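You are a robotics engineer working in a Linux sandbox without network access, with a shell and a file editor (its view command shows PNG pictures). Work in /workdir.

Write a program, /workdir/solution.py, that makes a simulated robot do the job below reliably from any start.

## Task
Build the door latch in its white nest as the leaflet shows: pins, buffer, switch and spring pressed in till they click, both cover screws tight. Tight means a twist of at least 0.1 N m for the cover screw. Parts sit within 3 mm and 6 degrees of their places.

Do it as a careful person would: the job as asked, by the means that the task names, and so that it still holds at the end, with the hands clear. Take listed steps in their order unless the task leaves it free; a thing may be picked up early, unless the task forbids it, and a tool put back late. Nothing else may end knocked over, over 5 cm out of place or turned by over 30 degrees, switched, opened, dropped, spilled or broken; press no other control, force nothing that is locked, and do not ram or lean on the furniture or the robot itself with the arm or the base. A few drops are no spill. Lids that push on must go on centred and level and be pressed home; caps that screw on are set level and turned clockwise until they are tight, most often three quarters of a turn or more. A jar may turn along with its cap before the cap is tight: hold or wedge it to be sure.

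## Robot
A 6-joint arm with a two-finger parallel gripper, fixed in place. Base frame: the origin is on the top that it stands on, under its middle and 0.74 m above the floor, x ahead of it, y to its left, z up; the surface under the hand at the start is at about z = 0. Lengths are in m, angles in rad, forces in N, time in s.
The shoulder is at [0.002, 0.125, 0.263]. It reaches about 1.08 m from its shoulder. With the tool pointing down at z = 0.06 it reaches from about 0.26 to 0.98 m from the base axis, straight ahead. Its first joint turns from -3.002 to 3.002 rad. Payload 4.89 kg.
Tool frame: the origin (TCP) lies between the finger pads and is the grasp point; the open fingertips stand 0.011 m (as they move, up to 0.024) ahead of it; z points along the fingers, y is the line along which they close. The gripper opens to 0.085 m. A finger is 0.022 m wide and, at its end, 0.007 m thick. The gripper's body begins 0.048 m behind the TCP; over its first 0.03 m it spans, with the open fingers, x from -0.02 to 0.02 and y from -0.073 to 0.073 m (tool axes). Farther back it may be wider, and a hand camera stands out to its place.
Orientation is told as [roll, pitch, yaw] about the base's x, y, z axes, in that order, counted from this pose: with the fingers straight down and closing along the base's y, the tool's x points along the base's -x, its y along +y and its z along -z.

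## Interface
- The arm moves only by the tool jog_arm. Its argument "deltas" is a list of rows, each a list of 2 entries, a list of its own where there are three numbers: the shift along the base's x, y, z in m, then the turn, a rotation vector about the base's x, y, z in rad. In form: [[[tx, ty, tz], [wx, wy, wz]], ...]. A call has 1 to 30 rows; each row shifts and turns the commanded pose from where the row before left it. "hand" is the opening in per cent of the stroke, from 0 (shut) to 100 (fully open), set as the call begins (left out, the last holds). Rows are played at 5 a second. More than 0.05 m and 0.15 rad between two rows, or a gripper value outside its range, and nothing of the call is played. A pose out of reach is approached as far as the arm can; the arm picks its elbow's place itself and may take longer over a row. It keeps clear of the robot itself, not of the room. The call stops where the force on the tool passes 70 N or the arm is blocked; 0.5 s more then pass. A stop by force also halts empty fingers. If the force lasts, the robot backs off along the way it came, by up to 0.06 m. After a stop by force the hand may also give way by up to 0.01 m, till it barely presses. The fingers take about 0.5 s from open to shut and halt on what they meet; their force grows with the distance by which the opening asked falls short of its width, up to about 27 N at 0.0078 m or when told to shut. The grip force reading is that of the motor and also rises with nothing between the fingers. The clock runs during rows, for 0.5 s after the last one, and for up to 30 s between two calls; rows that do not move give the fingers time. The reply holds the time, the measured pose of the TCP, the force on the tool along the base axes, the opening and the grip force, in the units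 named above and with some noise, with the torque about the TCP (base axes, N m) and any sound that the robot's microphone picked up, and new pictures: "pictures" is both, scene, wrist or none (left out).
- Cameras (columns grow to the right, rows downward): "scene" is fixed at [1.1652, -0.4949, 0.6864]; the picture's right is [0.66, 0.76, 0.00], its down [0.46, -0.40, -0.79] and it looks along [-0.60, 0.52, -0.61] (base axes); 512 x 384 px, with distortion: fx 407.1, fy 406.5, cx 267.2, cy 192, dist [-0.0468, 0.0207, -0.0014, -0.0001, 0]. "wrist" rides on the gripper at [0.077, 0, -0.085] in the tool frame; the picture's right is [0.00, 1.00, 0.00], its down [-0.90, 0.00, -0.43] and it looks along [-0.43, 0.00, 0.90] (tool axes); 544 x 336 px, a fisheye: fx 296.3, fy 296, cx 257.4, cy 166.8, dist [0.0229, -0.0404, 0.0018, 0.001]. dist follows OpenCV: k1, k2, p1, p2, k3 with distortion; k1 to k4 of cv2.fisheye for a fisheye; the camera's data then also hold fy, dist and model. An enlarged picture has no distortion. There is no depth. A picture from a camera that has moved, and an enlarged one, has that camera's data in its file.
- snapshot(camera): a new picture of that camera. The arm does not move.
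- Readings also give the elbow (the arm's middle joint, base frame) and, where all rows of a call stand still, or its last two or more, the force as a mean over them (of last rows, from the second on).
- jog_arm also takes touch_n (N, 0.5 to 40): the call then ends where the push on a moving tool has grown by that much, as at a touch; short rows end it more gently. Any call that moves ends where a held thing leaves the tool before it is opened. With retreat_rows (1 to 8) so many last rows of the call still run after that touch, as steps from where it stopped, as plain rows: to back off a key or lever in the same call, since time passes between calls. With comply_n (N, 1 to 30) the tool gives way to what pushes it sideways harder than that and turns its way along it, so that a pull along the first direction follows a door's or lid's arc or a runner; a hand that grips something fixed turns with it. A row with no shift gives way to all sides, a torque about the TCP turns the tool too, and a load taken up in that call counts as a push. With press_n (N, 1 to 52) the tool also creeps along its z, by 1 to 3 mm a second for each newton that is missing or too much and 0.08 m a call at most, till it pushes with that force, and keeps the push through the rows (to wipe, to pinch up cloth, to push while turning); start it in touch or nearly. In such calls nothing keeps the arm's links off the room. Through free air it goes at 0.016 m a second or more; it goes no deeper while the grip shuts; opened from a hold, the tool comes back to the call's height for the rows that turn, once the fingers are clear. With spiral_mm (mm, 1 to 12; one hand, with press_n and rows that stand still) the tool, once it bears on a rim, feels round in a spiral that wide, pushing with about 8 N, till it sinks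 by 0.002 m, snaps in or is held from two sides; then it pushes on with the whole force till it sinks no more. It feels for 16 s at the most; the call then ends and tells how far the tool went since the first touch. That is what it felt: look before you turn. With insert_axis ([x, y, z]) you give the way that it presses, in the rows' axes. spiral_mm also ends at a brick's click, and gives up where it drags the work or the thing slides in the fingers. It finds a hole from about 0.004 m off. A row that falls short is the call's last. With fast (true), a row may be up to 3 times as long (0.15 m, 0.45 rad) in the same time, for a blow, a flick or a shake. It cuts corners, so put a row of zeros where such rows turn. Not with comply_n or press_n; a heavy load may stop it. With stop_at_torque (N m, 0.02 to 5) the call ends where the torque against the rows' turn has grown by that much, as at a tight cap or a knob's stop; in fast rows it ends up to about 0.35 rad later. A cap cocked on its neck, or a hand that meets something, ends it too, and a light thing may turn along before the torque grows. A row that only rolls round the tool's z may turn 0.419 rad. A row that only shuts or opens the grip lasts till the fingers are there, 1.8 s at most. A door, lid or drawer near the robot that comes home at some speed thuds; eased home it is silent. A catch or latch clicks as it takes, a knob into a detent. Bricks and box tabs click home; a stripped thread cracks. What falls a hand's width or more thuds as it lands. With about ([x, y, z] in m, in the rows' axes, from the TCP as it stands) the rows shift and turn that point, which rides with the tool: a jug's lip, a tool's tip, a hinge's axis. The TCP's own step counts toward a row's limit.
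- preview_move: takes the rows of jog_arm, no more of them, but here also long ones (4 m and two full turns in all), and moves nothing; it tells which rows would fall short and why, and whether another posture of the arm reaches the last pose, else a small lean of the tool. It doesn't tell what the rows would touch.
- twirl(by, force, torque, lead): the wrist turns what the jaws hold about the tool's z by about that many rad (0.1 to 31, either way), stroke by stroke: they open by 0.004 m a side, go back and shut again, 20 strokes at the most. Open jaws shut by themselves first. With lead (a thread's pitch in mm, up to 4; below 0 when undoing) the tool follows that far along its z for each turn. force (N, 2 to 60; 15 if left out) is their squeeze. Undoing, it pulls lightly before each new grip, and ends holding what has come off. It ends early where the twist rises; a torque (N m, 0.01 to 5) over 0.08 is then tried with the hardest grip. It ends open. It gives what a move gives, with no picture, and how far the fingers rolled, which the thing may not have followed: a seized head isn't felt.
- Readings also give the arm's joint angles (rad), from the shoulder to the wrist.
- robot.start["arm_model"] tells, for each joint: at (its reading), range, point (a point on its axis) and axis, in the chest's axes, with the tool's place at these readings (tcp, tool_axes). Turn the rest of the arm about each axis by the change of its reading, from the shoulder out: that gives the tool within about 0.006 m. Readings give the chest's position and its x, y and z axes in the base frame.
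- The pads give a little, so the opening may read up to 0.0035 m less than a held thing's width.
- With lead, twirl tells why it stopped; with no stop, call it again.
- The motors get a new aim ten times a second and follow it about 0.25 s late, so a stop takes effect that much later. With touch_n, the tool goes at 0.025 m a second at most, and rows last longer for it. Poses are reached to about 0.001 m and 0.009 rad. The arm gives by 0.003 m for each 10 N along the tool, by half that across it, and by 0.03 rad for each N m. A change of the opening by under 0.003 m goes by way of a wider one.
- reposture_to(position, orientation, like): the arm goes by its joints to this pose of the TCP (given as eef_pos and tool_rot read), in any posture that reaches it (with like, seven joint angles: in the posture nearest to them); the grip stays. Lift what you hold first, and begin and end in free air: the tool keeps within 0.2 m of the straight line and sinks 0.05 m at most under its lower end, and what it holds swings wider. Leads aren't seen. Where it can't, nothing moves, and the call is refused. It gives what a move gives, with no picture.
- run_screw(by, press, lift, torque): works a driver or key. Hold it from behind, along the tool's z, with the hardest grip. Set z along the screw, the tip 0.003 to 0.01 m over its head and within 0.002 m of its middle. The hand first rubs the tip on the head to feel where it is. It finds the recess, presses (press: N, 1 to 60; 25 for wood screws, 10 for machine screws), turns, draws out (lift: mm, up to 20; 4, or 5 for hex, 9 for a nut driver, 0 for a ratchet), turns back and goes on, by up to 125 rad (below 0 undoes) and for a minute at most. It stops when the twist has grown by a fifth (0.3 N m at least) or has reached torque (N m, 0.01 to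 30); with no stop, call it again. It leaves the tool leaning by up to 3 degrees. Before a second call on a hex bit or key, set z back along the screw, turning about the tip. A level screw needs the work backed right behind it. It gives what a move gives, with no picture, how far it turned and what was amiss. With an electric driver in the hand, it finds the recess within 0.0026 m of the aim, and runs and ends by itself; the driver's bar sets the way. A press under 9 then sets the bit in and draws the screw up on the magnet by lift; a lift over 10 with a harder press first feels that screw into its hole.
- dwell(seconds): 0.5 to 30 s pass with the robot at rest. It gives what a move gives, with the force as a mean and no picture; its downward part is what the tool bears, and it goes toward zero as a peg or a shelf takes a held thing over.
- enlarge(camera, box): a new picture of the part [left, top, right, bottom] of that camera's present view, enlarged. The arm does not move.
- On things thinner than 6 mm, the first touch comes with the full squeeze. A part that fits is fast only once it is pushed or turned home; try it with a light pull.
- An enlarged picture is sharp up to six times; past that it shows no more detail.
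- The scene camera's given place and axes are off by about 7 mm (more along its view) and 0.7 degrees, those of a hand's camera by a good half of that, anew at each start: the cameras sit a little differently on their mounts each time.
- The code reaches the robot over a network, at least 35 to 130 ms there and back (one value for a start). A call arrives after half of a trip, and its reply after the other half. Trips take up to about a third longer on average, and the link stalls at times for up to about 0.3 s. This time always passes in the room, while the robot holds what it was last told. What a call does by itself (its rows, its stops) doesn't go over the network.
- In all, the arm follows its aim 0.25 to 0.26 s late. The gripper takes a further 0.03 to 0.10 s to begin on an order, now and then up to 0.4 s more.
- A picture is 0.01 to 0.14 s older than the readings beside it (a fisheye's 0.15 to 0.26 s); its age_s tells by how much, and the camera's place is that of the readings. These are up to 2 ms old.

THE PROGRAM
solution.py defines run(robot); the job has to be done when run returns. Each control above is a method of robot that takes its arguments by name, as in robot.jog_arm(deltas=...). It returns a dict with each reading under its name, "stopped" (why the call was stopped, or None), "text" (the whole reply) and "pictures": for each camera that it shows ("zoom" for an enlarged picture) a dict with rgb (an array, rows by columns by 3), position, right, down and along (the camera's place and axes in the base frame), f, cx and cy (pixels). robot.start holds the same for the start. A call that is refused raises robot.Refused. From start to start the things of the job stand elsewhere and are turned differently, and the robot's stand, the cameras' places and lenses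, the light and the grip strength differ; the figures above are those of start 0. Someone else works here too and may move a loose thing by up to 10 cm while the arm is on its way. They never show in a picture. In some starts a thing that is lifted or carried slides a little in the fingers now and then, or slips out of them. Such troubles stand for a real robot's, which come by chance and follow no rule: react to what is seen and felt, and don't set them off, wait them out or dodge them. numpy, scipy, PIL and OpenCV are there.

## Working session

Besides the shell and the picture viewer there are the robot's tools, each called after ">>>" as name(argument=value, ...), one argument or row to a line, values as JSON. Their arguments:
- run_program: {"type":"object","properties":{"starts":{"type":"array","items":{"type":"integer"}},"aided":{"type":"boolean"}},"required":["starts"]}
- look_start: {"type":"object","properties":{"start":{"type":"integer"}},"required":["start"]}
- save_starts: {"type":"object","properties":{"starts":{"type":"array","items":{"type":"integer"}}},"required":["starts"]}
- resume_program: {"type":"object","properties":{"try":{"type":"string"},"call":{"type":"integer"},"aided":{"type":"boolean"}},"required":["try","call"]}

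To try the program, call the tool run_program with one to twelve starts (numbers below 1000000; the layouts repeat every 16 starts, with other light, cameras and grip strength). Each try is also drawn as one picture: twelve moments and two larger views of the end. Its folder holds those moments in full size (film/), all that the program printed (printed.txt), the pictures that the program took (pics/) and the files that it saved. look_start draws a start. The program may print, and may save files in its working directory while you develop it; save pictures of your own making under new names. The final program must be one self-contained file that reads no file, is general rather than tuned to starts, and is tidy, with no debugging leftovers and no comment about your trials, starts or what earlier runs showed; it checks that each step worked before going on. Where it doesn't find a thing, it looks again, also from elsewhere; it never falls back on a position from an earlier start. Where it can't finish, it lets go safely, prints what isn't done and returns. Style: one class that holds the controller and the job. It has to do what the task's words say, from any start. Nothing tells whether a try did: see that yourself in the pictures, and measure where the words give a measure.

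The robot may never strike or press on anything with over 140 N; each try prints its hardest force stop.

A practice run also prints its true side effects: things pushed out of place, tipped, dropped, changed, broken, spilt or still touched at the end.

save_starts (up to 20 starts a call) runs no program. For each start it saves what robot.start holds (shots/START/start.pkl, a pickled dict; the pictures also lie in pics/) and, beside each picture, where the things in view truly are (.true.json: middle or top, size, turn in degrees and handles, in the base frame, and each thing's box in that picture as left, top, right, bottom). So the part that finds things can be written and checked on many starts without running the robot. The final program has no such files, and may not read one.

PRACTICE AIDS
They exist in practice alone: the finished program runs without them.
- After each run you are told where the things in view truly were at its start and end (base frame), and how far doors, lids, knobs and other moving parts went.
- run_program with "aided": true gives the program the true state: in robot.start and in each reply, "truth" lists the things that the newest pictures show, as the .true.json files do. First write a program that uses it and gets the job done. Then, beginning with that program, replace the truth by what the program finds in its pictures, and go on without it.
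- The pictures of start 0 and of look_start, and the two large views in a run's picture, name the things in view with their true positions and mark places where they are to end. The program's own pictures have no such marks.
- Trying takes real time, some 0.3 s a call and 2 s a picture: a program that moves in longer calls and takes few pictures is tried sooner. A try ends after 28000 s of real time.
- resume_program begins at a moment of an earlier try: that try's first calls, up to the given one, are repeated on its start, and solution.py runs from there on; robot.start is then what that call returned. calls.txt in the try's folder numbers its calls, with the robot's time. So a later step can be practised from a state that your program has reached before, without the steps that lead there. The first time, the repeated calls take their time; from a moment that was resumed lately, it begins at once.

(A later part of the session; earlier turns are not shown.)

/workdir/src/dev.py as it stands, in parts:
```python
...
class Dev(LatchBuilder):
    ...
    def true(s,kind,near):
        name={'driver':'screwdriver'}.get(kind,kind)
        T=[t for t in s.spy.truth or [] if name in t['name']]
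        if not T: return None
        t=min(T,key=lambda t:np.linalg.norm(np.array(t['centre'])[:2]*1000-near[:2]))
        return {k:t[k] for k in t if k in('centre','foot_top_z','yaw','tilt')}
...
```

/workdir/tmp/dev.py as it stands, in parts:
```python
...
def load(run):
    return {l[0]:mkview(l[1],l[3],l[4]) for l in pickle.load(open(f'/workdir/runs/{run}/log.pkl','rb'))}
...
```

View /workdir/tmp/a.png

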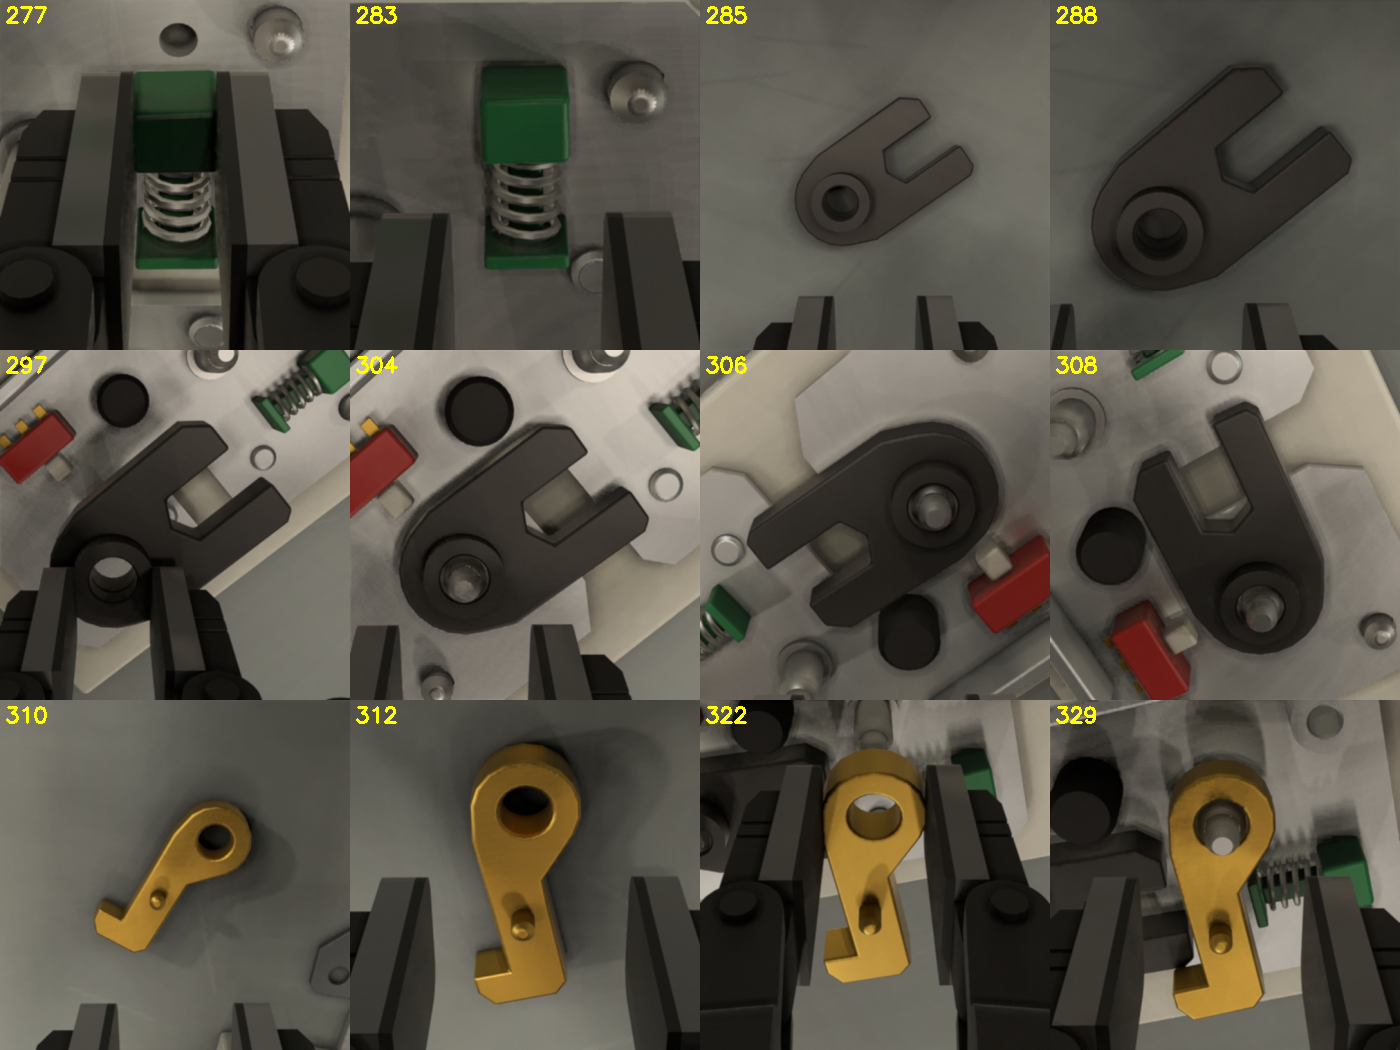

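```bash
cd /workdir; for d in runs/045_*; do echo $d $(ls $d/pics | grep -c zoom.png) $(tail -1 $d/calls.txt); done; cat src/dev.py | head -100; cat tmp/anom.sh; cat tmp/t.sh; cat mk.sh; cat fin.sh; cat tmp/ed.py
```

```text
runs/045_start112 84 469 998.3 s jog_arm
runs/045_start113 107 550 1288.3 s jog_arm
runs/045_start114 89 470 1027.3 s jog_arm
runs/045_start115 83 427 867.8 s jog_arm
runs/045_start116 126 623 1519.5 s jog_arm
runs/045_start117 81 415 903.1 s jog_arm
runs/045_start118 94 495 1023.9 s jog_arm
runs/045_start119 93 535 1178.9 s jog_arm
runs/045_start120 104 560 1274.1 s jog_arm
runs/045_start121 147 598 1600.2 s jog_arm
runs/045_start122 138 670 1667.3 s jog_arm
runs/045_start123 99 591 1389.3 s jog_arm
import pickle,time,traceback,os
class Spy:
    def __init__(s,robot):
        s.r=robot; s.start=robot.start; s.Refused=robot.Refused; s.n=0; s.f=open('trace.txt','w'); s.truth=robot.start.get('truth'); s.clock=0; s.calls=[]
    def say(s,*a):
        s.f.write(f'[{s.n} {s.clock:.0f}s] '+' '.join(str(x) for x in a)+'\n'); s.f.flush()
    def __getattr__(s,name):
        def call(**k):
            r=getattr(s.r,name)(**k); s.n+=1; s.clock=r.get('clock',s.clock)
            if r.get('truth'): s.truth=r['truth']
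            skip=('clock','eef_pos','tool_rot','ft_force','torque','width','grasp_force','joint angles','elbow','chest','mean force','joints allow','stops so far')
            extra=[l for l in r['text'].split('\n') if l and not l.startswith(skip)] if name not in('enlarge','snapshot') else []
            s.calls.append((s.n,name,k,{a:b for a,b in r.items() if a not in('pictures','truth')}))
            if extra or r.get('stopped'): s.say('   ',name,{a:(round(b,2) if isinstance(b,float) else b) for a,b in k.items() if a not in('deltas','hand')},'|',' / '.join(extra)[:300],'F',r.get('ft_force'),'w',r.get('width'))
            return r
        return call
def fmt(m):
    return ' '.join(f'{x:.2f}' for x in m[:3,3])+' /'+' '.join(f'{x:.1f}' for x in np.degrees(rotvec(m)))+';'
class Dev(LatchBuilder):
    def __init__(s,robot):
        s.spy=Spy(robot); s.say=s.spy.say; s.views=[]; s.t0=time.time(); s.tag=''; s.marks={}
        s.resumed=robot.start.get('clock',9)>1
        if s.resumed:
            L=pickle.load(open(RESUME[0],'rb')); s.spy.start=L['start']; s.spy.n=RESUME[1]
        LatchBuilder.__init__(s,s.spy)
        if s.resumed:
            S=L['marks'][RESUME[1]]
            for k,v in pickle.loads(S['all']).items(): setattr(s,k,v)
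            s.mount=S['mount']
            for t in [*s.fixed.values(),*s.loose,*s.built]+([s.held] if s.held else []): t.shape=s.shapes[t.kind]
            s.jog([],settle=1)
    def look(s,*a,**k):
        v=LatchBuilder.look(s,*a,**k)
        s.views.append(dict(n=s.spy.n,tag=s.tag,jpg=cv2.imencode('.png',v.rgb)[1],cam=v.cam,tool=v.tool,f=v.f,c=v.c,width=s.held.width if s.held else s.width,truth=s.spy.truth,held=s.held and (s.held.kind,s.held.where.copy())))
        return v
    def state(s):
        things=[*s.fixed.values(),*s.loose,*s.built]+([s.held] if s.held else [])
        for t in things: t.shape=None
        blob=pickle.dumps({k:v for k,v in vars(s).items() if k not in('spy','say','views','t0','marks','robot','shapes','rests','reply','resumed','hand_picture')})
        for t in things: t.shape=s.shapes[t.kind]
        return dict(all=blob,mount=s.mount,given=s.given_mount,arm=s.arm,grey=s.grey,fixed={k:t.where for k,t in s.fixed.items()},loose=[(t.kind,t.where,t.agreement,t.sure) for t in s.loose],built=[(t.kind,t.where) for t in s.built],n=s.spy.n)
    def mark(s,name):
        s.marks[s.spy.n]=s.state(); s.say('MARK',name,f'real {time.time()-s.t0:.0f} cpu {time.process_time():.0f}')
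    def save(s):
        pickle.dump(dict(views=s.views,marks=s.marks,state=s.state(),start=s.robot.start,calls=s.spy.calls),open('log.pkl','wb'))
    def world(s):
        return ' '.join(f"{t.kind}:{t.agreement:.2f}{'!' if t.sure else ''}"+(f"(t{np.degrees(angle_between(t.where[:3,2],UP)):.0f})" if t.where[2,2]<0.99 else '') for t in s.loose)
    def true(s,kind,near):
        name={'driver':'screwdriver'}.get(kind,kind)
        T=[t for t in s.spy.truth or [] if name in t['name']]
        if not T: return None
        t=min(T,key=lambda t:np.linalg.norm(np.array(t['centre'])[:2]*1000-near[:2]))
        return {k:t[k] for k in t if k in('centre','foot_top_z','yaw','tilt')}
def logged(name,before=None,after=None):
    def f(s,*a,**k):
        t=time.process_time(); b=before(s,*a,**k) if before else ''
        try: r=getattr(LatchBuilder,name)(s,*a,**k)
        except Unfinished as e:
            s.say(name,'UNFINISHED',e); raise
        except Slipped as e:
            s.say(name,'SLIPPED',e.args[0].round(),fmt(s.tool)); raise
        s.say(name,*(after(s,r,b,*a,**k) if after else [r]),f'cpu{time.process_time()-t:.0f}' if time.process_time()-t>1.5 else '')
        return r
    setattr(Dev,name,f)
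def tip(s): return fmt(s.tool@s.held.where) if s.held else 'EMPTY'
logged('survey',after=lambda s,r,b:[fmt(s.fixed['nest'].where),list(s.fixed),s.world()])
logged('search',lambda s,*a:s.mark('search'),after=lambda s,r,b,kind,near,effort:[kind,effort,s.world()])
logged('reconsider',after=lambda s,r,b,thing,views:[thing.kind,len(views),round(thing.agreement,2),'->',round(r.agreement,2),fmt(r.where)])
logged('find',lambda s,kind,d:s.mark('find '+kind),lambda s,r,b,kind,d:[kind,fmt(r.where),round(r.agreement,2),f't{np.degrees(angle_between(r.where[:3,2],UP)):.0f}',s.true(kind,r.where[:3,3])])
logged('examine',after=lambda s,r,b,guess,kind,*a:[guess.kind,round(guess.agreement,2),middle_of(guess).round(),'->',r and round(r.agreement,2)])
logged('plan',after=lambda s,p,b,part,targets,o,short=0:[part.kind,len(targets),p and (round(float(p.cost),1),fmt(p.hold.tool),p.opening)])
logged('pick',after=lambda s,r,b,part,plan:[r,round(s.width,1)])
logged('close_on',after=lambda s,r,b,kind,grasp,hold:[r,round(s.width,1),hold.width,fmt(inv(grasp)@s.tool)])
logged('look_at_hold',lambda s,**k:s.held.where.copy(),lambda s,r,w,**k:[fmt(pose(-w[:3,3])@s.held.where@inv(w)@pose(w[:3,3])),round(r,2)])
logged('lower',after=lambda s,r,b,step,target:[r,s.held and fmt(inv(target)@s.tool@s.held.where),s.force,s.clicked])
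logged('press_home',after=lambda s,r,b,*a:[round(r,2),s.clicked])
logged('inspect',after=lambda s,r,b,kind,target,heights:[r is not None and fmt(inv(target)@r),s.true(kind,target[:3,3])])
for n in 'set_in restage set_down put_aside take_driver return_driver drive sits'.split(): logged(n)
logged('free_turn',after=lambda s,r,b,t:[fmt(r[0]),round(r[1],2)])
logged('find_block',after=lambda s,r,b:[r,'tool' in s.fixed and (fmt(s.fixed['tool'].where),s.true('driver',s.fixed['tool'].where[:3,3]))])
logged('gauge_tip',after=lambda s,r,b,spot:[fmt(s.held.where)])
logged('engage',after=lambda s,r,b,first,level:[round(r,2),'level',round(level,2),fmt(inv(first)@s.tool@s.held.where),s.force])
logged('stroke',after=lambda s,r,b,first,span:[r,fmt(inv(first)@s.tool@s.held.where),round(s.swept(first),2),round(s.twist(),3),s.force])
logged('install',after=lambda s,r,b,step:['DONE',step.kind,f'real {time.time()-s.t0:.0f} cpu {time.process_time():.0f}'])
_travel=LatchBuilder.travel
def travel(s,goal):
    r=_travel(s,goal)
    if not r: s.say('travel failed',fmt(goal))
    return r
Dev.travel=travel
def move(s,goal,tolerance=0.7):
    n=s.spy.n; r=LatchBuilder.move(s,goal,tolerance)
    if s.spy.n-n>7 or not r: s.say('move',r,s.spy.n-n,tolerance)
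    return r
Dev.move=move
#!/bin/bash
for d in runs/$1*; do echo "== $(basename $d) $(grep END $d/trace.txt | cut -c1-60) tight: $(grep 'stroke True' $d/trace.txt | awk '{print $12}' | tr '\n' ' ')"; grep -E "SLIPPED|UNFIN|set_in False|pick False|restage|search |travel failed|move False|stops so far|thud|crack|Traceback|find_block False" $d/trace.txt | grep -v MARK | cut -c1-${2:-130} | head -${3:-14}; echo "   gauges $(grep -c gauge_tip $d/trace.txt) takes $(grep -c take_driver $d/trace.txt) spirals $(grep -c spiral_mm $d/trace.txt)"; done
#!/bin/bash
/workdir/tmp/tr.sh $1 $2 $3 ${4:-170} | grep -v "^\[[0-9]* [0-9]*s\]  .*TOUCH" | grep -v "MARK\|sits True\|set_in True\|engage\|stroke False" | sed "s/{centre: //; s/foot_top_z/z/; s/np.float64//g"
#!/bin/bash
# mk.sh experiment [run mark]
echo "RESUME=('/workdir/runs/$2/log.pkl',${3:-0})" > tmp/resume.py
python3 build.py src/geom.py src/vision.py src/parts.py src/ctrl.py src/dev.py tmp/resume.py src/$1.py && python3 -m pyflakes solution.py 2>/dev/null | head; python3 -m py_compile solution.py
#!/bin/bash
python3 build.py src/head.py src/geom.py src/vision.py src/parts.py src/ctrl.py src/main.py
python3 - <<'F'
s=open('solution.py').read().replace('"""\n\n\nimport','"""\n\nimport',1)
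open('solution.py','w').write(s)
F
python3 tmp/lint.py; python3 -m py_compile solution.py; awk 'length>120' solution.py; wc -l solution.py
def sub(path,*pairs):
    s=open(path).read()
    for a,b in zip(pairs[::2],pairs[1::2]):
        assert s.count(a)==1,(s.count(a),a)
        s=s.replace(a,b)
    open(path,'w').write(s)
def redef(path,name,text):
    import re
    s=open(path).read()
    m=re.search(r'^( *)def '+name+r'\(.*?\n(?=\n+(?:\1(?:def |@|# -)|[A-Za-z#@]))',s+'\n\nX',re.S|re.M)
    assert m,name
    s=s[:m.start()]+text.strip('\n')+('\n' if text.strip() else '')+s[m.end()+(0 if text.strip() else 1):]
    open(path,'w').write(s)
```

```bash
cd /workdir; cat > tmp/sheet.py <<'E'
import sys,glob,os,cv2,numpy as np
run,lo,hi=sys.argv[1],int(sys.argv[2]),int(sys.argv[3]); cols=int(sys.argv[4]) if len(sys.argv)>4 else 11
fs=sorted(glob.glob(f'/workdir/runs/{run}/pics/*_zoom.png'),key=lambda f:int(os.path.basename(f).split('_')[0]))
ims=[]
for f in fs:
    n=int(os.path.basename(f).split('_')[0])
    if lo<=n<=hi:
        im=cv2.resize(cv2.imread(f),(1400//cols,)*2,interpolation=cv2.INTER_AREA); cv2.putText(im,str(n),(2,12),0,0.42,(0,255,255),1); ims.append(im)
while len(ims)%cols: ims.append(np.zeros_like(ims[0]))
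cv2.imwrite(sys.argv[5] if len(sys.argv)>5 else '/workdir/tmp/a.png',np.vstack([np.hstack(ims[i:i+cols]) for i in range(0,len(ims),cols)]))
E
python3 tmp/sheet.py 045_start122 45 9999 12 tmp/b.png; python3 tmp/sheet.py 045_start116 45 9999 12 tmp/c.png
```

```text
(no output)
```

View /workdir/tmp/b.png

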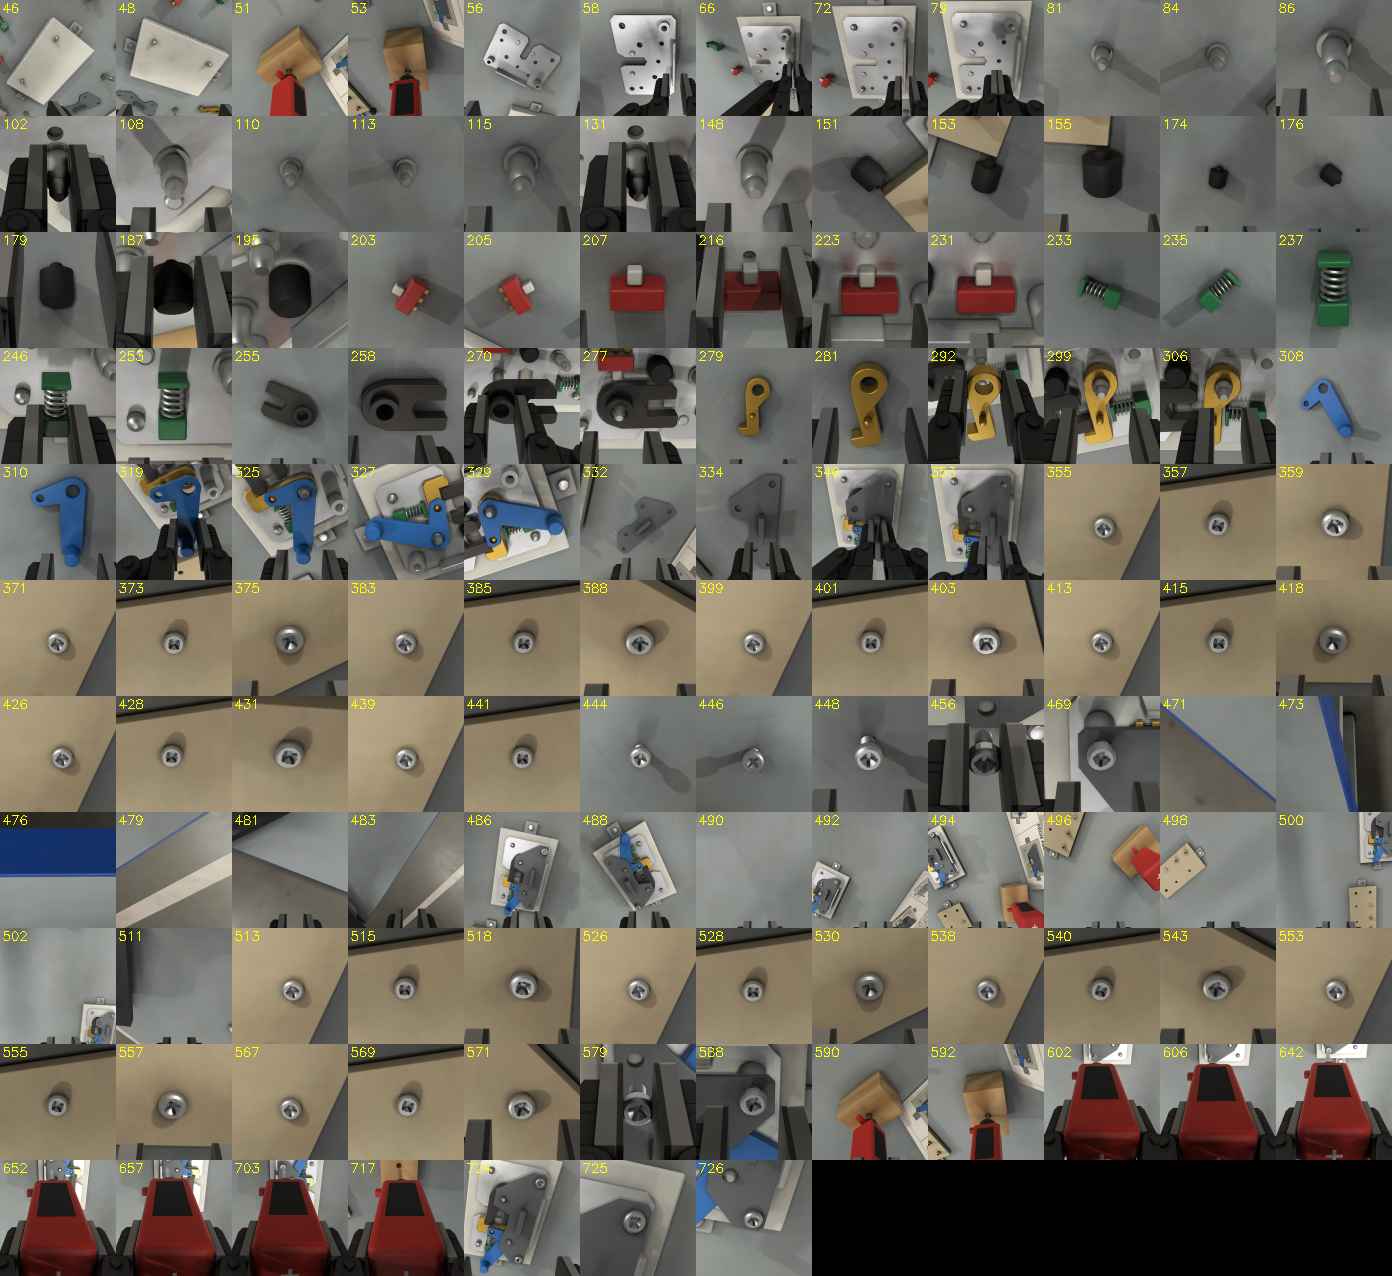

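View /workdir/tmp/c.png

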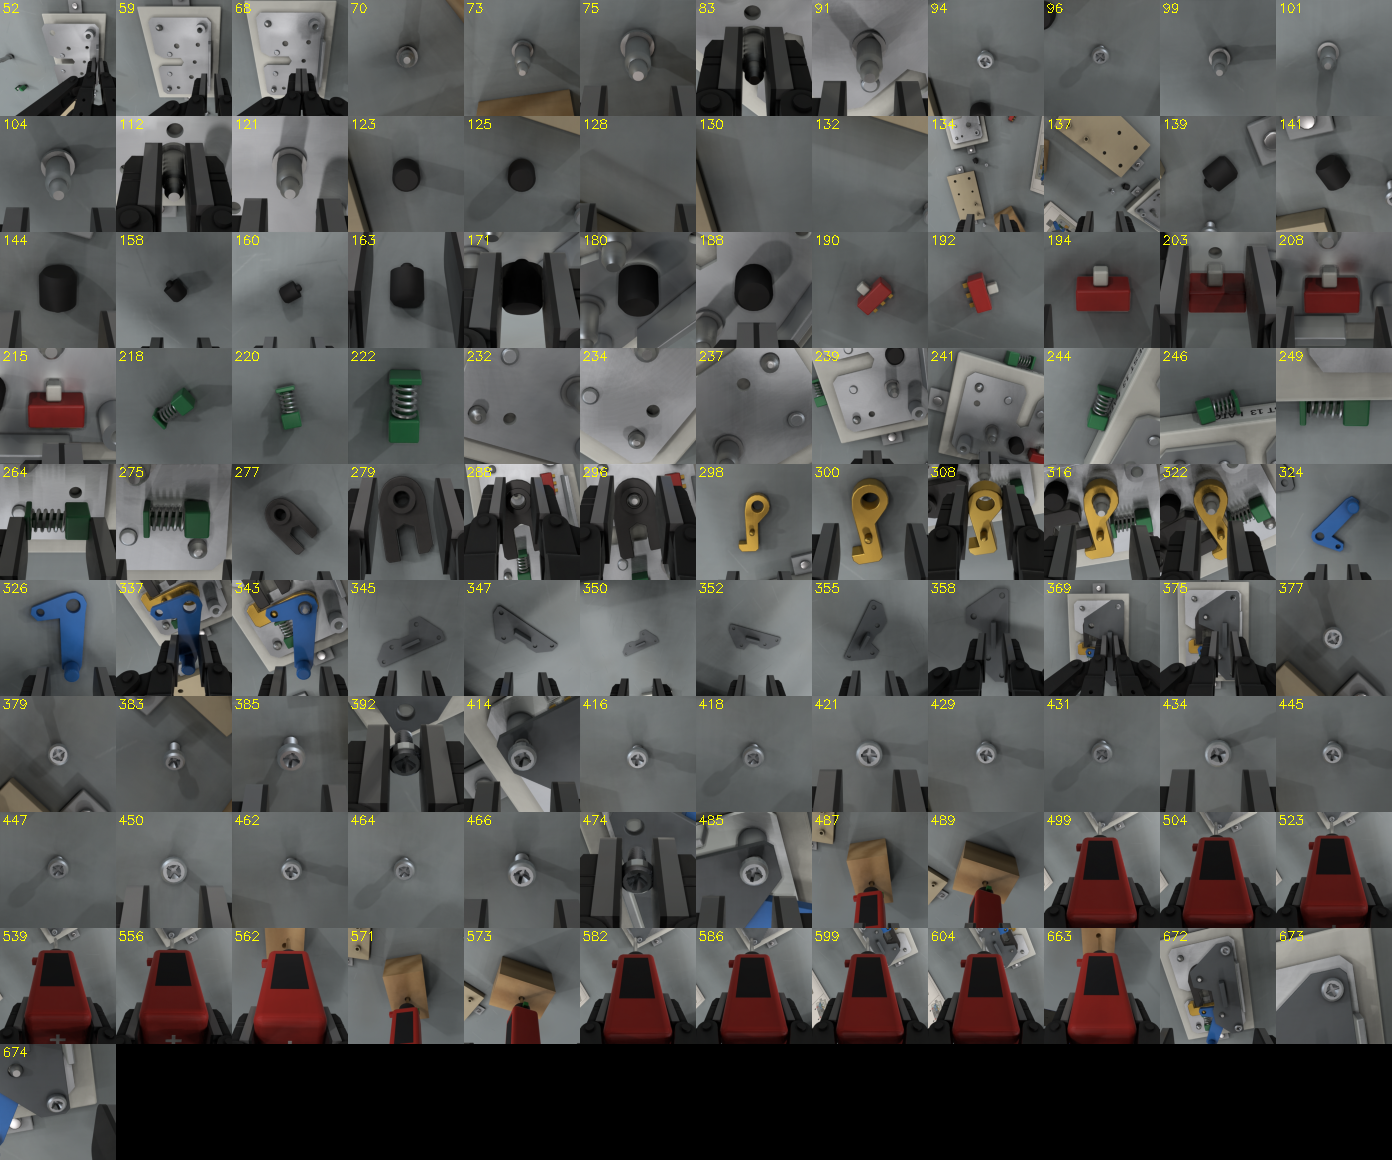

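```bash
cd /workdir; sed -n '335,400p' runs/045_start122/calls.txt | awk '{printf "%s:%s:%s ", $1,$2,substr($4,1,1)}'; echo; python3 - <<'E'
import json,glob,pickle
for f in sorted(glob.glob('shots/10/pics/*.true.json')):
    T=json.load(open(f))
    T=T if isinstance(T,list) else T.get('things',T)
    for t in T:
        if 'screw' in t['name'] or 'tray' in t['name']: print(f[-20:],{k:v for k,v in t.items() if k!='box'})
E
python3 tmp/pv.py 045_start122 355 403 4; ls runs | tail -60 | tr '\n' ' '
```

```text
335:717.3:j 336:718.7:j 337:720.1:j 338:721.5:j 339:723.3:j 340:726.3:j 341:726.4:e 342:731.5:j 343:731.6:e 344:739.0:j 345:739.0:e 346:740.7:j 347:742.9:j 348:744.1:j 349:745.4:j 350:746.6:j 351:748.0:j 352:754.0:j 353:755.8:j 354:757.7:j 355:761.6:j 356:761.7:e 357:766.8:j 358:766.9:e 359:775.3:j 360:775.4:e 361:777.0:j 362:779.3:j 363:780.5:j 364:781.9:j 365:783.3:j 366:784.7:j 367:786.5:j 368:789.5:j 369:789.6:e 370:794.6:j 371:794.8:e 372:829.1:j 373:829.2:e 374:830.8:j 375:833.1:j 376:834.5:j 377:835.9:j 378:837.5:j 379:839.3:j 380:843.0:j 381:843.2:e 382:848.2:j 383:848.3:e 384:876.5:j 385:876.6:e 386:878.3:j 387:880.5:j 388:881.9:j 389:883.7:j 390:885.5:j 391:887.3:j 392:892.0:j 393:892.1:e 394:897.1:j 395:897.2:e 396:926.1:j 397:926.2:e 398:931.2:j 399:931.4:e 400:937.4:j 
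/000_scene.true.json {'name': 'cover screw', 'centre': [0.441, 0.619, 0.008], 'size': [0.011, 0.011, 0.016], 'yaw': 42.0, 'tilt': 0, 'foot_top_z': [0.0, 0.016]}
/000_scene.true.json {'name': 'cover screw', 'centre': [0.368, 0.713, 0.01], 'size': [0.011, 0.011, 0.016], 'yaw': 65.0, 'tilt': 0, 'foot_top_z': [0.002, 0.018]}
/000_wrist.true.json {'name': 'cover screw', 'centre': [0.441, 0.619, 0.008], 'size': [0.011, 0.011, 0.016], 'yaw': 42.0, 'tilt': 0, 'foot_top_z': [0.0, 0.016]}
/000_wrist.true.json {'name': 'cover screw', 'centre': [0.368, 0.713, 0.01], 'size': [0.011, 0.011, 0.016], 'yaw': 65.0, 'tilt': 0, 'foot_top_z': [0.002, 0.018]}
039_start51 039_start52 039_start53 039_start54 039_start56 039_start57 039_start59 039_start60 039_start61 039_start62 040_start64 040_start65 040_start66 040_start67 040_start68 040_start69 040_start70 040_start71 040_start72 040_start73 040_start74 040_start75 041_start76 041_start77 041_start78 041_start79 041_start80 041_start81 041_start82 041_start83 041_start84 041_start85 041_start86 041_start87 042_start100 042_start101 042_start102 042_start103 042_start104 042_start105 042_start106 042_start107 042_start108 042_start109 042_start110 042_start111 043_start104 044_start104 045_start112 045_start113 045_start114 045_start115 045_start116 045_start117 045_start118 045_start119 045_start120 045_start121 045_start122 045_start123 
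```

View /workdir/tmp/a.png

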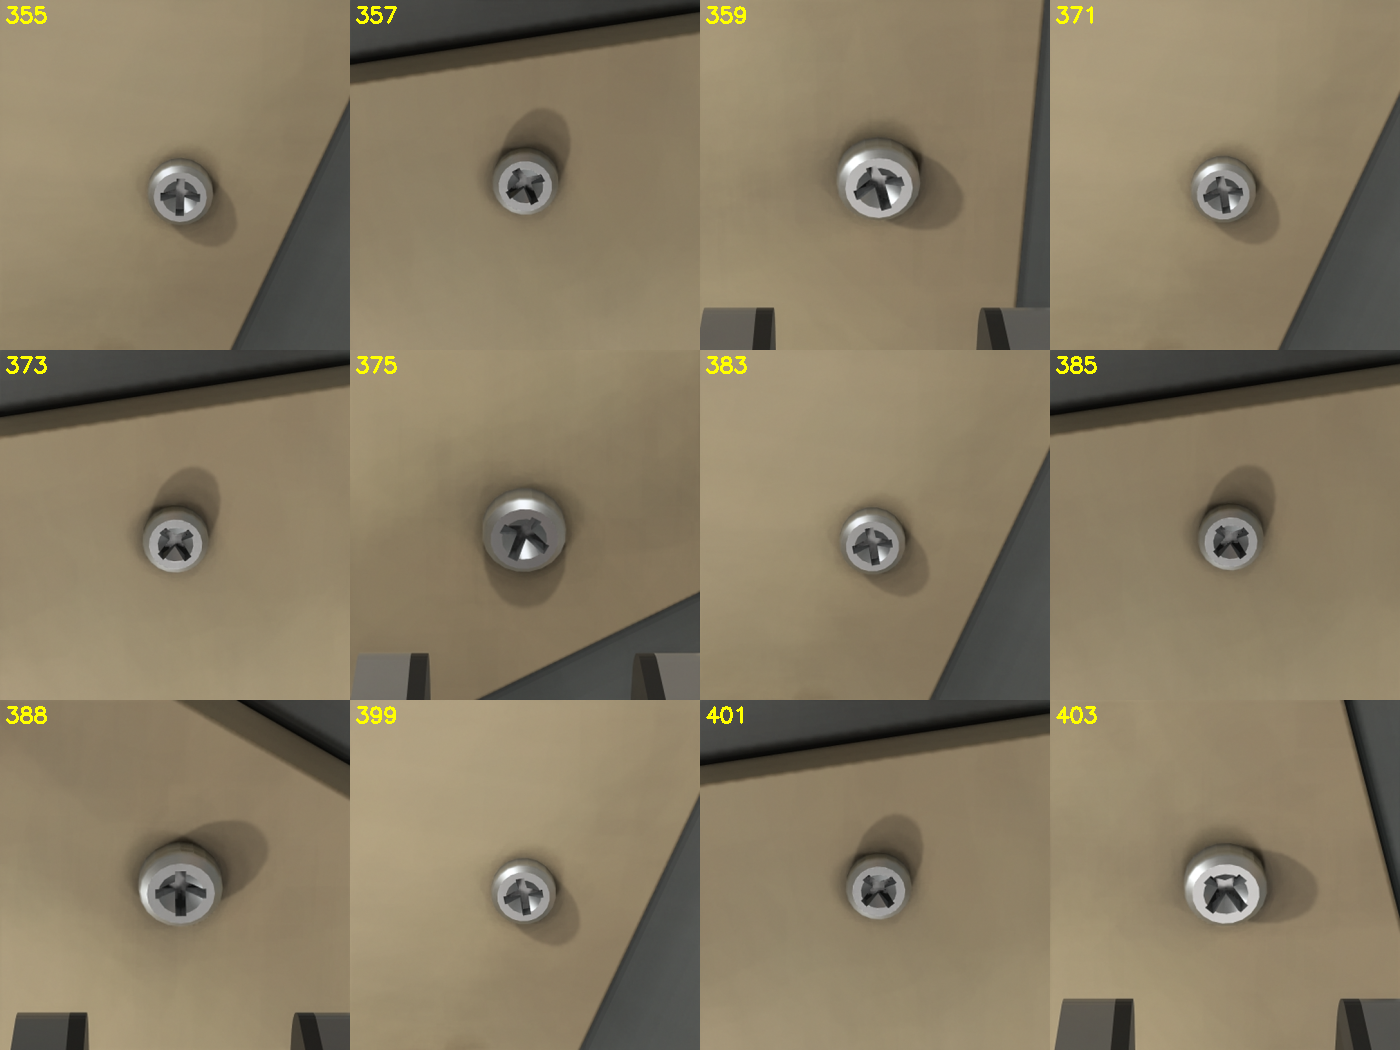

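```bash
cd /workdir; for f in runs/*/trace.txt; do awk -v f=$f '/ find screw/ && !/MARK/ {last=$0} /plan screw/{p=$0} /close_on/ && last!="" {print f, substr(last,1,60), "|", $0; last=""}' $f; done | sed 's/runs\///; s/\/trace.txt//' | grep -E "^0(3[5-9]|4)" | awk '{printf "%s z=%s %s w=%s/%s dz=%s\n",$1,$8,$(NF-8),$(NF-7),$(NF-6),$(NF-3)}' | awk '{printf "%s  |  ", $0; if (NR%3==0) print ""}'; echo; grep -h "close_on False" runs/03[3-9]*/trace.txt runs/04*/trace.txt | cut -c1-120
```

```text
035_start1 z=-0.04 True w=11.1/11 dz=0.05  |  035_start1 z=-0.03 True w=10.6/11 dz=0.07  |  035_start10 z=-0.01 True w=11.0/11 dz=-0.41  |  
035_start10 z=2.01 True w=10.5/11 dz=0.51  |  036_start20 z=-0.05 True w=10.6/11 dz=0.35  |  036_start20 z=-0.02 True w=10.5/11 dz=-0.02  |  
036_start23 z=-0.03 True w=10.3/11 dz=0.09  |  036_start23 z=-0.00 True w=10.8/11 dz=0.10  |  036_start29 z=0.03 True w=10.7/11 dz=0.23  |  
036_start29 z=-0.01 True w=10.7/11 dz=-0.02  |  036_start30 z=-0.03 True w=11.1/11 dz=0.36  |  036_start30 z=-0.04 True w=10.2/11 dz=-0.04  |  
036_start31 z=-0.00 True w=10.6/11 dz=0.40  |  036_start31 z=-0.05 True w=10.4/11 dz=0.04  |  038_start39 z=0.01 True w=10.6/11 dz=-0.39  |  
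038_start39 z=-0.03 True w=10.7/11 dz=-0.06  |  038_start40 z=-0.00 True w=10.9/11 dz=0.30  |  038_start40 z=-0.01 True w=11.1/11 dz=0.29  |  
038_start43 z=0.00 True w=10.8/11 dz=0.39  |  038_start43 z=13.63 False w=14.9/5.8 dz=-0.15  |  038_start43 z=2.63 True w=9.5/11 dz=-0.20  |  
039_start48 z=-0.00 True w=10.9/11 dz=0.20  |  039_start48 z=0.00 True w=10.2/11 dz=-0.30  |  039_start50 z=-0.03 True w=10.8/11 dz=-0.13  |  
039_start50 z=-0.01 True w=10.6/11 dz=0.09  |  039_start50 z=-0.03 True w=10.5/11 dz=-0.13  |  039_start51 z=-0.03 True w=10.8/11 dz=0.07  |  
039_start51 z=-0.03 True w=10.7/11 dz=0.07  |  039_start52 z=-0.00 True w=10.6/11 dz=-0.30  |  039_start52 z=0.01 True w=10.7/11 dz=0.01  |  
039_start53 z=-0.04 True w=10.5/11 dz=-0.44  |  039_start53 z=-0.02 True w=10.8/11 dz=0.07  |  039_start54 z=-0.02 True w=10.4/11 dz=-0.23  |  
039_start54 z=-0.01 True w=10.7/11 dz=0.19  |  039_start56 z=-0.01 True w=10.3/11 dz=0.29  |  039_start56 z=2.64 True w=10.3/11 dz=0.34  |  
039_start57 z=-0.04 True w=10.9/11 dz=-0.24  |  039_start57 z=-0.03 True w=10.8/11 dz=-0.03  |  039_start59 z=2.63 True w=10.8/11 dz=0.21  |  
039_start59 z=-0.00 True w=10.4/11 dz=-0.55  |  039_start60 z=-0.01 True w=11.2/11 dz=-0.62  |  039_start60 z=0.00 True w=10.9/11 dz=0.40  |  
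039_start61 z=-0.03 True w=11.1/11 dz=-0.54  |  039_start61 z=-0.03 True w=11.0/11 dz=-0.43  |  039_start62 z=-0.03 True w=10.2/11 dz=0.37  |  
039_start62 z=2.66 True w=10.4/11 dz=-0.04  |  040_start64 z=0.00 True w=10.4/11 dz=-0.20  |  040_start64 z=-0.04 True w=10.8/11 dz=0.06  |  
040_start64 z=13.63 False w=24.1/14.819247383626987 dz=0.06  |  040_start64 z=13.62 False w=20.1/14.742422290233463 dz=-0.20  |  040_start64 z=15.99 True w=4.8/5.8 dz=0.94  |  
040_start64 z=2.64 True w=10.3/11 dz=0.01  |  040_start64 z=2.66 False w=20.2/11 dz=-1.79  |  040_start64 z=2.66 True w=10.5/11 dz=-0.08  |  
040_start65 z=-0.04 True w=10.7/11 dz=-0.14  |  040_start65 z=2.63 True w=17.4/16.84334300267517 dz=-0.20  |  040_start65 z=2.64 True w=11.1/11 dz=-0.20  |  
040_start65 z=-0.07 True w=10.9/11 dz=-0.07  |  040_start68 z=0.01 True w=10.8/11 dz=-0.29  |  040_start68 z=0.02 True w=10.7/11 dz=0.21  |  
040_start68 z=2.65 True w=9.9/11 dz=-0.75  |  040_start68 z=2.64 True w=10.5/11 dz=-0.27  |  040_start70 z=-0.01 True w=10.9/11 dz=0.09  |  
040_start70 z=-0.02 True w=10.5/11 dz=0.07  |  040_start70 z=2.65 False w=20.0/11 dz=-4.29  |  040_start70 z=2.65 False w=20.2/11 dz=-4.64  |  
040_start70 z=2.65 True w=10.4/11 dz=0.17  |  040_start71 z=-0.05 True w=11.1/11 dz=-0.16  |  040_start71 z=-0.01 True w=10.7/11 dz=0.07  |  
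040_start71 z=-0.03 True w=11.0/11 dz=0.26  |  040_start73 z=-0.04 True w=10.3/11 dz=0.26  |  040_start73 z=0.02 True w=10.7/11 dz=-0.18  |  
040_start73 z=2.65 False w=19.9/11 dz=0.04  |  040_start73 z=2.59 False w=20.1/11 dz=-4.02  |  040_start73 z=2.63 True w=9.3/11 dz=-0.78  |  
040_start73 z=2.64 True w=10.4/11 dz=-0.01  |  040_start74 z=1.97 False w=20.2/11 dz=-1.93  |  040_start74 z=2.00 False w=20.0/11 dz=-1.70  |  
040_start74 z=1.99 True w=10.6/11 dz=-0.61  |  040_start74 z=2.59 True w=10.3/11 dz=-0.11  |  040_start74 z=0.00 True w=10.9/11 dz=-0.20  |  
040_start74 z=15.99 True w=4.9/5.8 dz=0.20  |  040_start74 z=2.63 True w=10.4/11 dz=-0.09  |  041_start76 z=-0.03 True w=10.7/11 dz=0.17  |  
041_start76 z=1.47 True w=10.9/11 dz=0.25  |  041_start76 z=1.14 True w=10.1/11 dz=0.42  |  041_start76 z=2.65 True w=10.7/11 dz=-0.06  |  
041_start76 z=2.62 True w=10.3/11 dz=0.05  |  041_start77 z=0.00 True w=10.8/11 dz=0.30  |  041_start77 z=13.98 True w=10.8/11 dz=-0.03  |  
041_start77 z=-0.01 True w=11.0/11 dz=0.39  |  041_start77 z=39.15 True w=10.7/11 dz=0.11  |  041_start78 z=0.00 True w=10.4/11 dz=-0.10  |  
041_start78 z=1.12 True w=10.5/11 dz=-0.04  |  041_start79 z=-1.80 True w=10.3/11 dz=-0.12  |  041_start79 z=2.65 False w=20.2/11 dz=-3.12  |  
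041_start79 z=2.65 True w=10.6/11 dz=0.45  |  041_start79 z=-0.04 True w=10.3/11 dz=0.16  |  041_start79 z=15.95 True w=4.4/5.8 dz=0.10  |  
041_start79 z=2.64 True w=10.2/11 dz=0.60  |  041_start80 z=-0.04 True w=11.0/11 dz=-0.44  |  041_start80 z=-1.75 True w=10.3/11 dz=-0.90  |  
041_start80 z=1.02 True w=10.1/11 dz=0.03  |  041_start81 z=-0.06 True w=10.9/11 dz=-0.07  |  041_start81 z=-1.72 True w=10.8/11 dz=-0.33  |  
041_start81 z=1.34 False w=18.2/8.894527450472253 dz=-3.63  |  041_start82 z=-0.04 True w=10.7/11 dz=-0.45  |  041_start82 z=-0.03 True w=11.0/11 dz=0.47  |  
041_start82 z=2.63 True w=10.5/11 dz=0.14  |  041_start82 z=2.65 True w=10.3/11 dz=0.25  |  041_start83 z=-0.04 True w=10.7/11 dz=-0.04  |  
041_start83 z=-0.03 True w=11.0/11 dz=0.16  |  041_start83 z=2.62 True w=11.0/11 dz=0.42  |  041_start83 z=0.92 True w=10.2/11 dz=-0.00  |  
041_start83 z=24.00 True w=10.9/11 dz=-0.30  |  041_start84 z=0.02 True w=10.3/11 dz=-0.39  |  041_start84 z=-1.25 True w=11.1/11 dz=0.35  |  
041_start84 z=-1.13 False w=20.6/11 dz=-7.03  |  041_start84 z=-1.78 True w=11.0/11 dz=-0.38  |  041_start84 z=36.20 False w=19.9/11 dz=0.18  |  
041_start84 z=36.82 False w=19.9/11 dz=-2.09  |  041_start84 z=37.19 False w=19.9/11 dz=-2.34  |  041_start84 z=37.00 False w=19.9/11 dz=-2.98  |  
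041_start84 z=37.25 False w=19.9/11 dz=-2.49  |  041_start84 z=36.62 False w=19.9/11 dz=-3.22  |  041_start84 z=36.86 False w=19.9/11 dz=-1.68  |  
041_start84 z=36.79 False w=19.8/11 dz=-1.90  |  041_start84 z=62.61 False w=14.8/5.8 dz=-3.30  |  041_start84 z=36.68 False w=19.5/11 dz=0.53  |  
041_start84 z=36.74 False w=19.7/11 dz=0.33  |  041_start84 z=36.80 False w=19.7/11 dz=-5.54  |  041_start84 z=36.61 False w=16.4/11 dz=-3.59  |  
041_start85 z=-0.02 True w=10.7/11 dz=0.38  |  041_start85 z=-0.03 True w=10.9/11 dz=0.17  |  041_start85 z=2.64 True w=10.0/11 dz=0.06  |  
041_start86 z=23.84 False w=14.9/5.8 dz=-1.37  |  041_start86 z=-1.44 True w=10.8/11 dz=-0.24  |  041_start86 z=-0.01 True w=10.5/11 dz=-0.01  |  
041_start86 z=-1.78 True w=11.0/11 dz=0.22  |  041_start87 z=-1.41 True w=10.8/11 dz=-0.21  |  041_start87 z=-0.66 True w=10.8/11 dz=-0.03  |  

[150 316s] close_on False 20.9 11.6 -0.50 -0.62 0.39 /-0.1 -0.1 0.0; 
[202 443s] close_on False 27.2 18 -0.37 0.40 -1.10 /0.1 0.0 -0.1; 
[209 467s] close_on False 27.2 18 0.08 -1.01 -1.00 /-0.2 0.2 -0.2; 
[216 490s] close_on False 27.2 18 0.66 -0.33 -1.10 /0.1 -0.1 0.1; 
[223 512s] close_on False 27.2 18 0.33 -0.04 -1.09 /-0.0 0.0 -0.0; 
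[230 534s] close_on False 27.2 18 0.05 -0.65 -1.29 /-0.0 0.0 -0.1; 
[237 556s] close_on False 27.2 18 0.32 -0.21 -1.08 /0.0 0.2 -0.1; 
[244 579s] close_on False 27.2 18 -0.46 0.58 -1.08 /-0.0 -0.2 -0.1; 
[251 600s] close_on False 27.2 18 0.03 0.50 -0.88 /0.3 -0.2 0.2; 
[258 624s] close_on False 27.2 18 -0.57 0.07 -0.98 /0.0 -0.0 0.1; 
[173 378s] close_on False 35.4 26.2 3.60 0.25 -1.87 /-0.3 0.1 -0.1; 
[294 768s] close_on False 20.6 12 0.46 -0.52 0.05 /-0.2 0.0 0.2; 
[303 807s] close_on False 20.6 12 -0.31 0.99 -3.55 /-0.0 -0.1 -0.4; 
[318 853s] close_on False 21.7 12 -0.46 0.17 0.23 /0.5 -0.0 -0.1; 
[327 889s] close_on False 21.7 12 -0.02 1.01 -4.26 /0.2 -0.2 0.3; 
[336 925s] close_on False 21.7 12 -0.15 0.03 -3.66 /0.0 0.1 -0.2; 
[352 1004s] close_on False 21.7 12 1.61 -0.68 -3.69 /0.0 0.0 -0.1; 
[365 1047s] close_on False 21.0 12 0.10 0.40 0.91 /0.1 -0.0 0.1; 
[374 1087s] close_on False 21.0 12 0.29 -0.29 -3.13 /-0.1 -0.0 -0.1; 
[390 1163s] close_on False 21.0 12 0.62 -1.01 -3.08 /-0.0 -0.1 -0.1; 
[313 713s] close_on False 67.5 45 0.38 0.05 0.22 /-0.2 0.2 0.1; 
[372 764s] close_on False 14.9 5.8 -0.20 0.55 -0.15 /0.0 -0.0 -0.0; 
[640 1548s] close_on False 24.1 14.819247383626987 -0.03 -0.41 0.06 /-0.0 -0.0 0.2; 
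[654 1592s] close_on False 20.1 14.742422290233463 0.08 0.30 -0.20 /0.1 0.1 -0.0; 
[704 1716s] close_on False 20.2 11 -1.02 0.06 -1.79 /0.0 -0.1 -0.2; 
[129 351s] close_on False 30.6 21.962459266289066 -1.43 -0.77 -4.70 /-0.1 -0.2 -0.0; 
[142 386s] close_on False 30.6 21.988790859029564 -1.63 0.65 -4.94 /-0.4 -0.1 -0.2; 
[796 2189s] close_on False 20.0 11 1.32 0.17 -4.29 /0.0 -0.1 0.4; 
[810 2229s] close_on False 20.2 11 0.51 1.03 -4.64 /-0.0 0.1 0.2; 
[600 1753s] close_on False 27.0 18 0.00 0.17 -0.35 /0.0 0.1 0.1; 
[610 1779s] close_on False 26.9 18 -0.02 -0.23 -0.49 /0.0 0.1 0.1; 
[620 1799s] close_on False 26.4 18 -0.23 -0.23 0.44 /0.0 0.1 0.3; 
[630 1820s] close_on False 26.5 18 -0.42 -0.57 -0.29 /0.1 -0.0 -0.1; 
[978 2917s] close_on False 19.9 11 0.10 0.37 0.04 /-0.3 -0.2 -0.1; 
[995 2960s] close_on False 20.1 11 -0.70 -0.25 -4.02 /-0.2 -0.2 -0.1; 
[796 2125s] close_on False 20.2 11 0.43 0.41 -1.93 /-0.1 -0.0 0.4; 
[808 2153s] close_on False 20.0 11 -0.60 0.13 -1.70 /-0.2 -0.2 -0.2; 
[76 315s] close_on False 7.9 3.4 -0.95 5.29 -14.53 /0.2 0.1 0.0; 
[85 345s] close_on False 7.9 3.4 -0.37 -5.27 -14.74 /0.2 0.0 -0.3; 
[94 365s] close_on False 7.9 3.4 0.36 4.90 -14.66 /-0.2 -0.1 -0.1; 
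[103 390s] close_on False 7.9 3.4 0.16 -5.26 -14.84 /-0.3 -0.0 0.1; 
[112 410s] close_on False 7.9 3.4 5.52 6.27 -13.53 /-0.1 -0.0 -0.1; 
[121 438s] close_on False 7.9 3.4 -5.60 -5.17 -13.84 /-0.2 -0.0 0.1; 
[130 458s] close_on False 7.9 3.4 -0.51 5.23 -14.52 /0.2 0.1 -0.1; 
[139 485s] close_on False 7.9 3.4 0.39 -5.02 -15.03 /-0.1 -0.1 -0.2; 
[148 507s] close_on False 7.9 3.4 4.94 4.65 -13.70 /0.0 -0.1 -0.0; 
[157 533s] close_on False 7.9 3.4 -4.75 -5.46 -14.10 /-0.3 0.1 0.2; 
[166 554s] close_on False 7.9 3.4 0.41 4.80 -14.54 /0.1 0.0 -0.1; 
[606 1751s] close_on False 28.8 19.69258235617599 -1.28 -0.49 -3.19 /0.4 -0.2 0.2; 
[142 455s] close_on False 19.9 10.821231787079256 -0.20 0.14 -3.93 /0.0 0.1 0.4; 
[575 1678s] close_on False 20.2 11 1.56 0.51 -3.12 /-0.3 0.0 0.2; 
[139 408s] close_on False 20.8 12.168534654751362 0.77 -0.04 -3.63 /0.2 0.0 0.5; 
[892 2453s] close_on False 18.2 8.894527450472253 -0.54 0.15 -3.63 /0.0 0.1 -0.3; 
[275 744s] close_on False 28.1 19.26689796158871 -0.55 -0.10 -13.51 /0.1 -0.2 -0.1; 
[284 773s] close_on False 24.1 15 13.50 -0.32 -12.64 /-0.1 0.0 0.1; 
[293 803s] close_on False 20.0 15 13.32 -0.25 -13.99 /-0.2 0.0 0.1; 
[303 840s] close_on False 24.2 15 -9.53 -1.04 -10.14 /0.2 -0.1 0.1; 
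[312 877s] close_on False 24.2 15 18.39 -0.26 -10.50 /0.2 -0.2 -0.3; 
[322 919s] close_on False 19.9 15 -12.25 -0.12 -12.72 /0.1 -0.0 0.0; 
[577 1600s] close_on False 26.9 18 0.23 -0.10 -0.02 /0.1 0.3 0.4; 
[768 2229s] close_on False 26.7 17.4 -0.30 0.39 -12.31 /0.2 0.1 0.1; 
[1371 4393s] close_on False 20.6 11 -0.56 0.38 -7.03 /0.1 0.0 0.1; 
[1472 4887s] close_on False 19.9 11 0.09 -0.51 0.18 /0.4 0.2 -0.0; 
[1481 4937s] close_on False 19.9 11 -1.10 1.07 -2.09 /-0.2 0.4 0.0; 
[1490 4987s] close_on False 19.9 11 0.10 -1.15 -2.34 /0.1 -0.2 -0.3; 
[1524 5181s] close_on False 19.9 11 0.92 -1.29 -2.98 /0.1 0.0 0.0; 
[1534 5235s] close_on False 19.9 11 0.34 0.07 -2.49 /-0.0 0.1 0.1; 
[1543 5283s] close_on False 19.9 11 0.15 -0.83 -3.22 /-0.1 -0.1 0.3; 
[1669 6009s] close_on False 19.9 11 0.78 1.23 -1.68 /-0.1 0.2 0.2; 
[1682 6060s] close_on False 19.8 11 0.52 -0.30 -1.90 /-0.0 0.0 -0.1; 
[1703 6184s] close_on False 14.8 5.8 0.27 -0.82 -3.30 /0.2 -0.2 -0.2; 
[1726 6303s] close_on False 19.5 11 0.01 0.32 0.53 /0.2 0.0 0.3; 
[1741 6359s] close_on False 19.7 11 -0.63 -0.31 0.33 /-0.2 0.4 0.1; 
[1768 6535s] close_on False 19.7 11 -2.06 0.12 -5.54 /-0.1 -0.4 0.2; 
[1777 6584s] close_on False 16.4 11 -0.67 -0.11 -3.59 /0.3 -0.3 -0.0; 
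[227 726s] close_on False 19.8 11.350545313775854 -0.58 0.14 -3.89 /-0.3 -0.2 0.4; 
[721 2142s] close_on False 67.6 58.33606277042571 0.23 -0.04 -0.31 /-0.2 0.0 -0.4; 
[932 2756s] close_on False 14.9 5.8 0.71 -0.03 -1.37 /-0.3 -0.2 0.3; 
```

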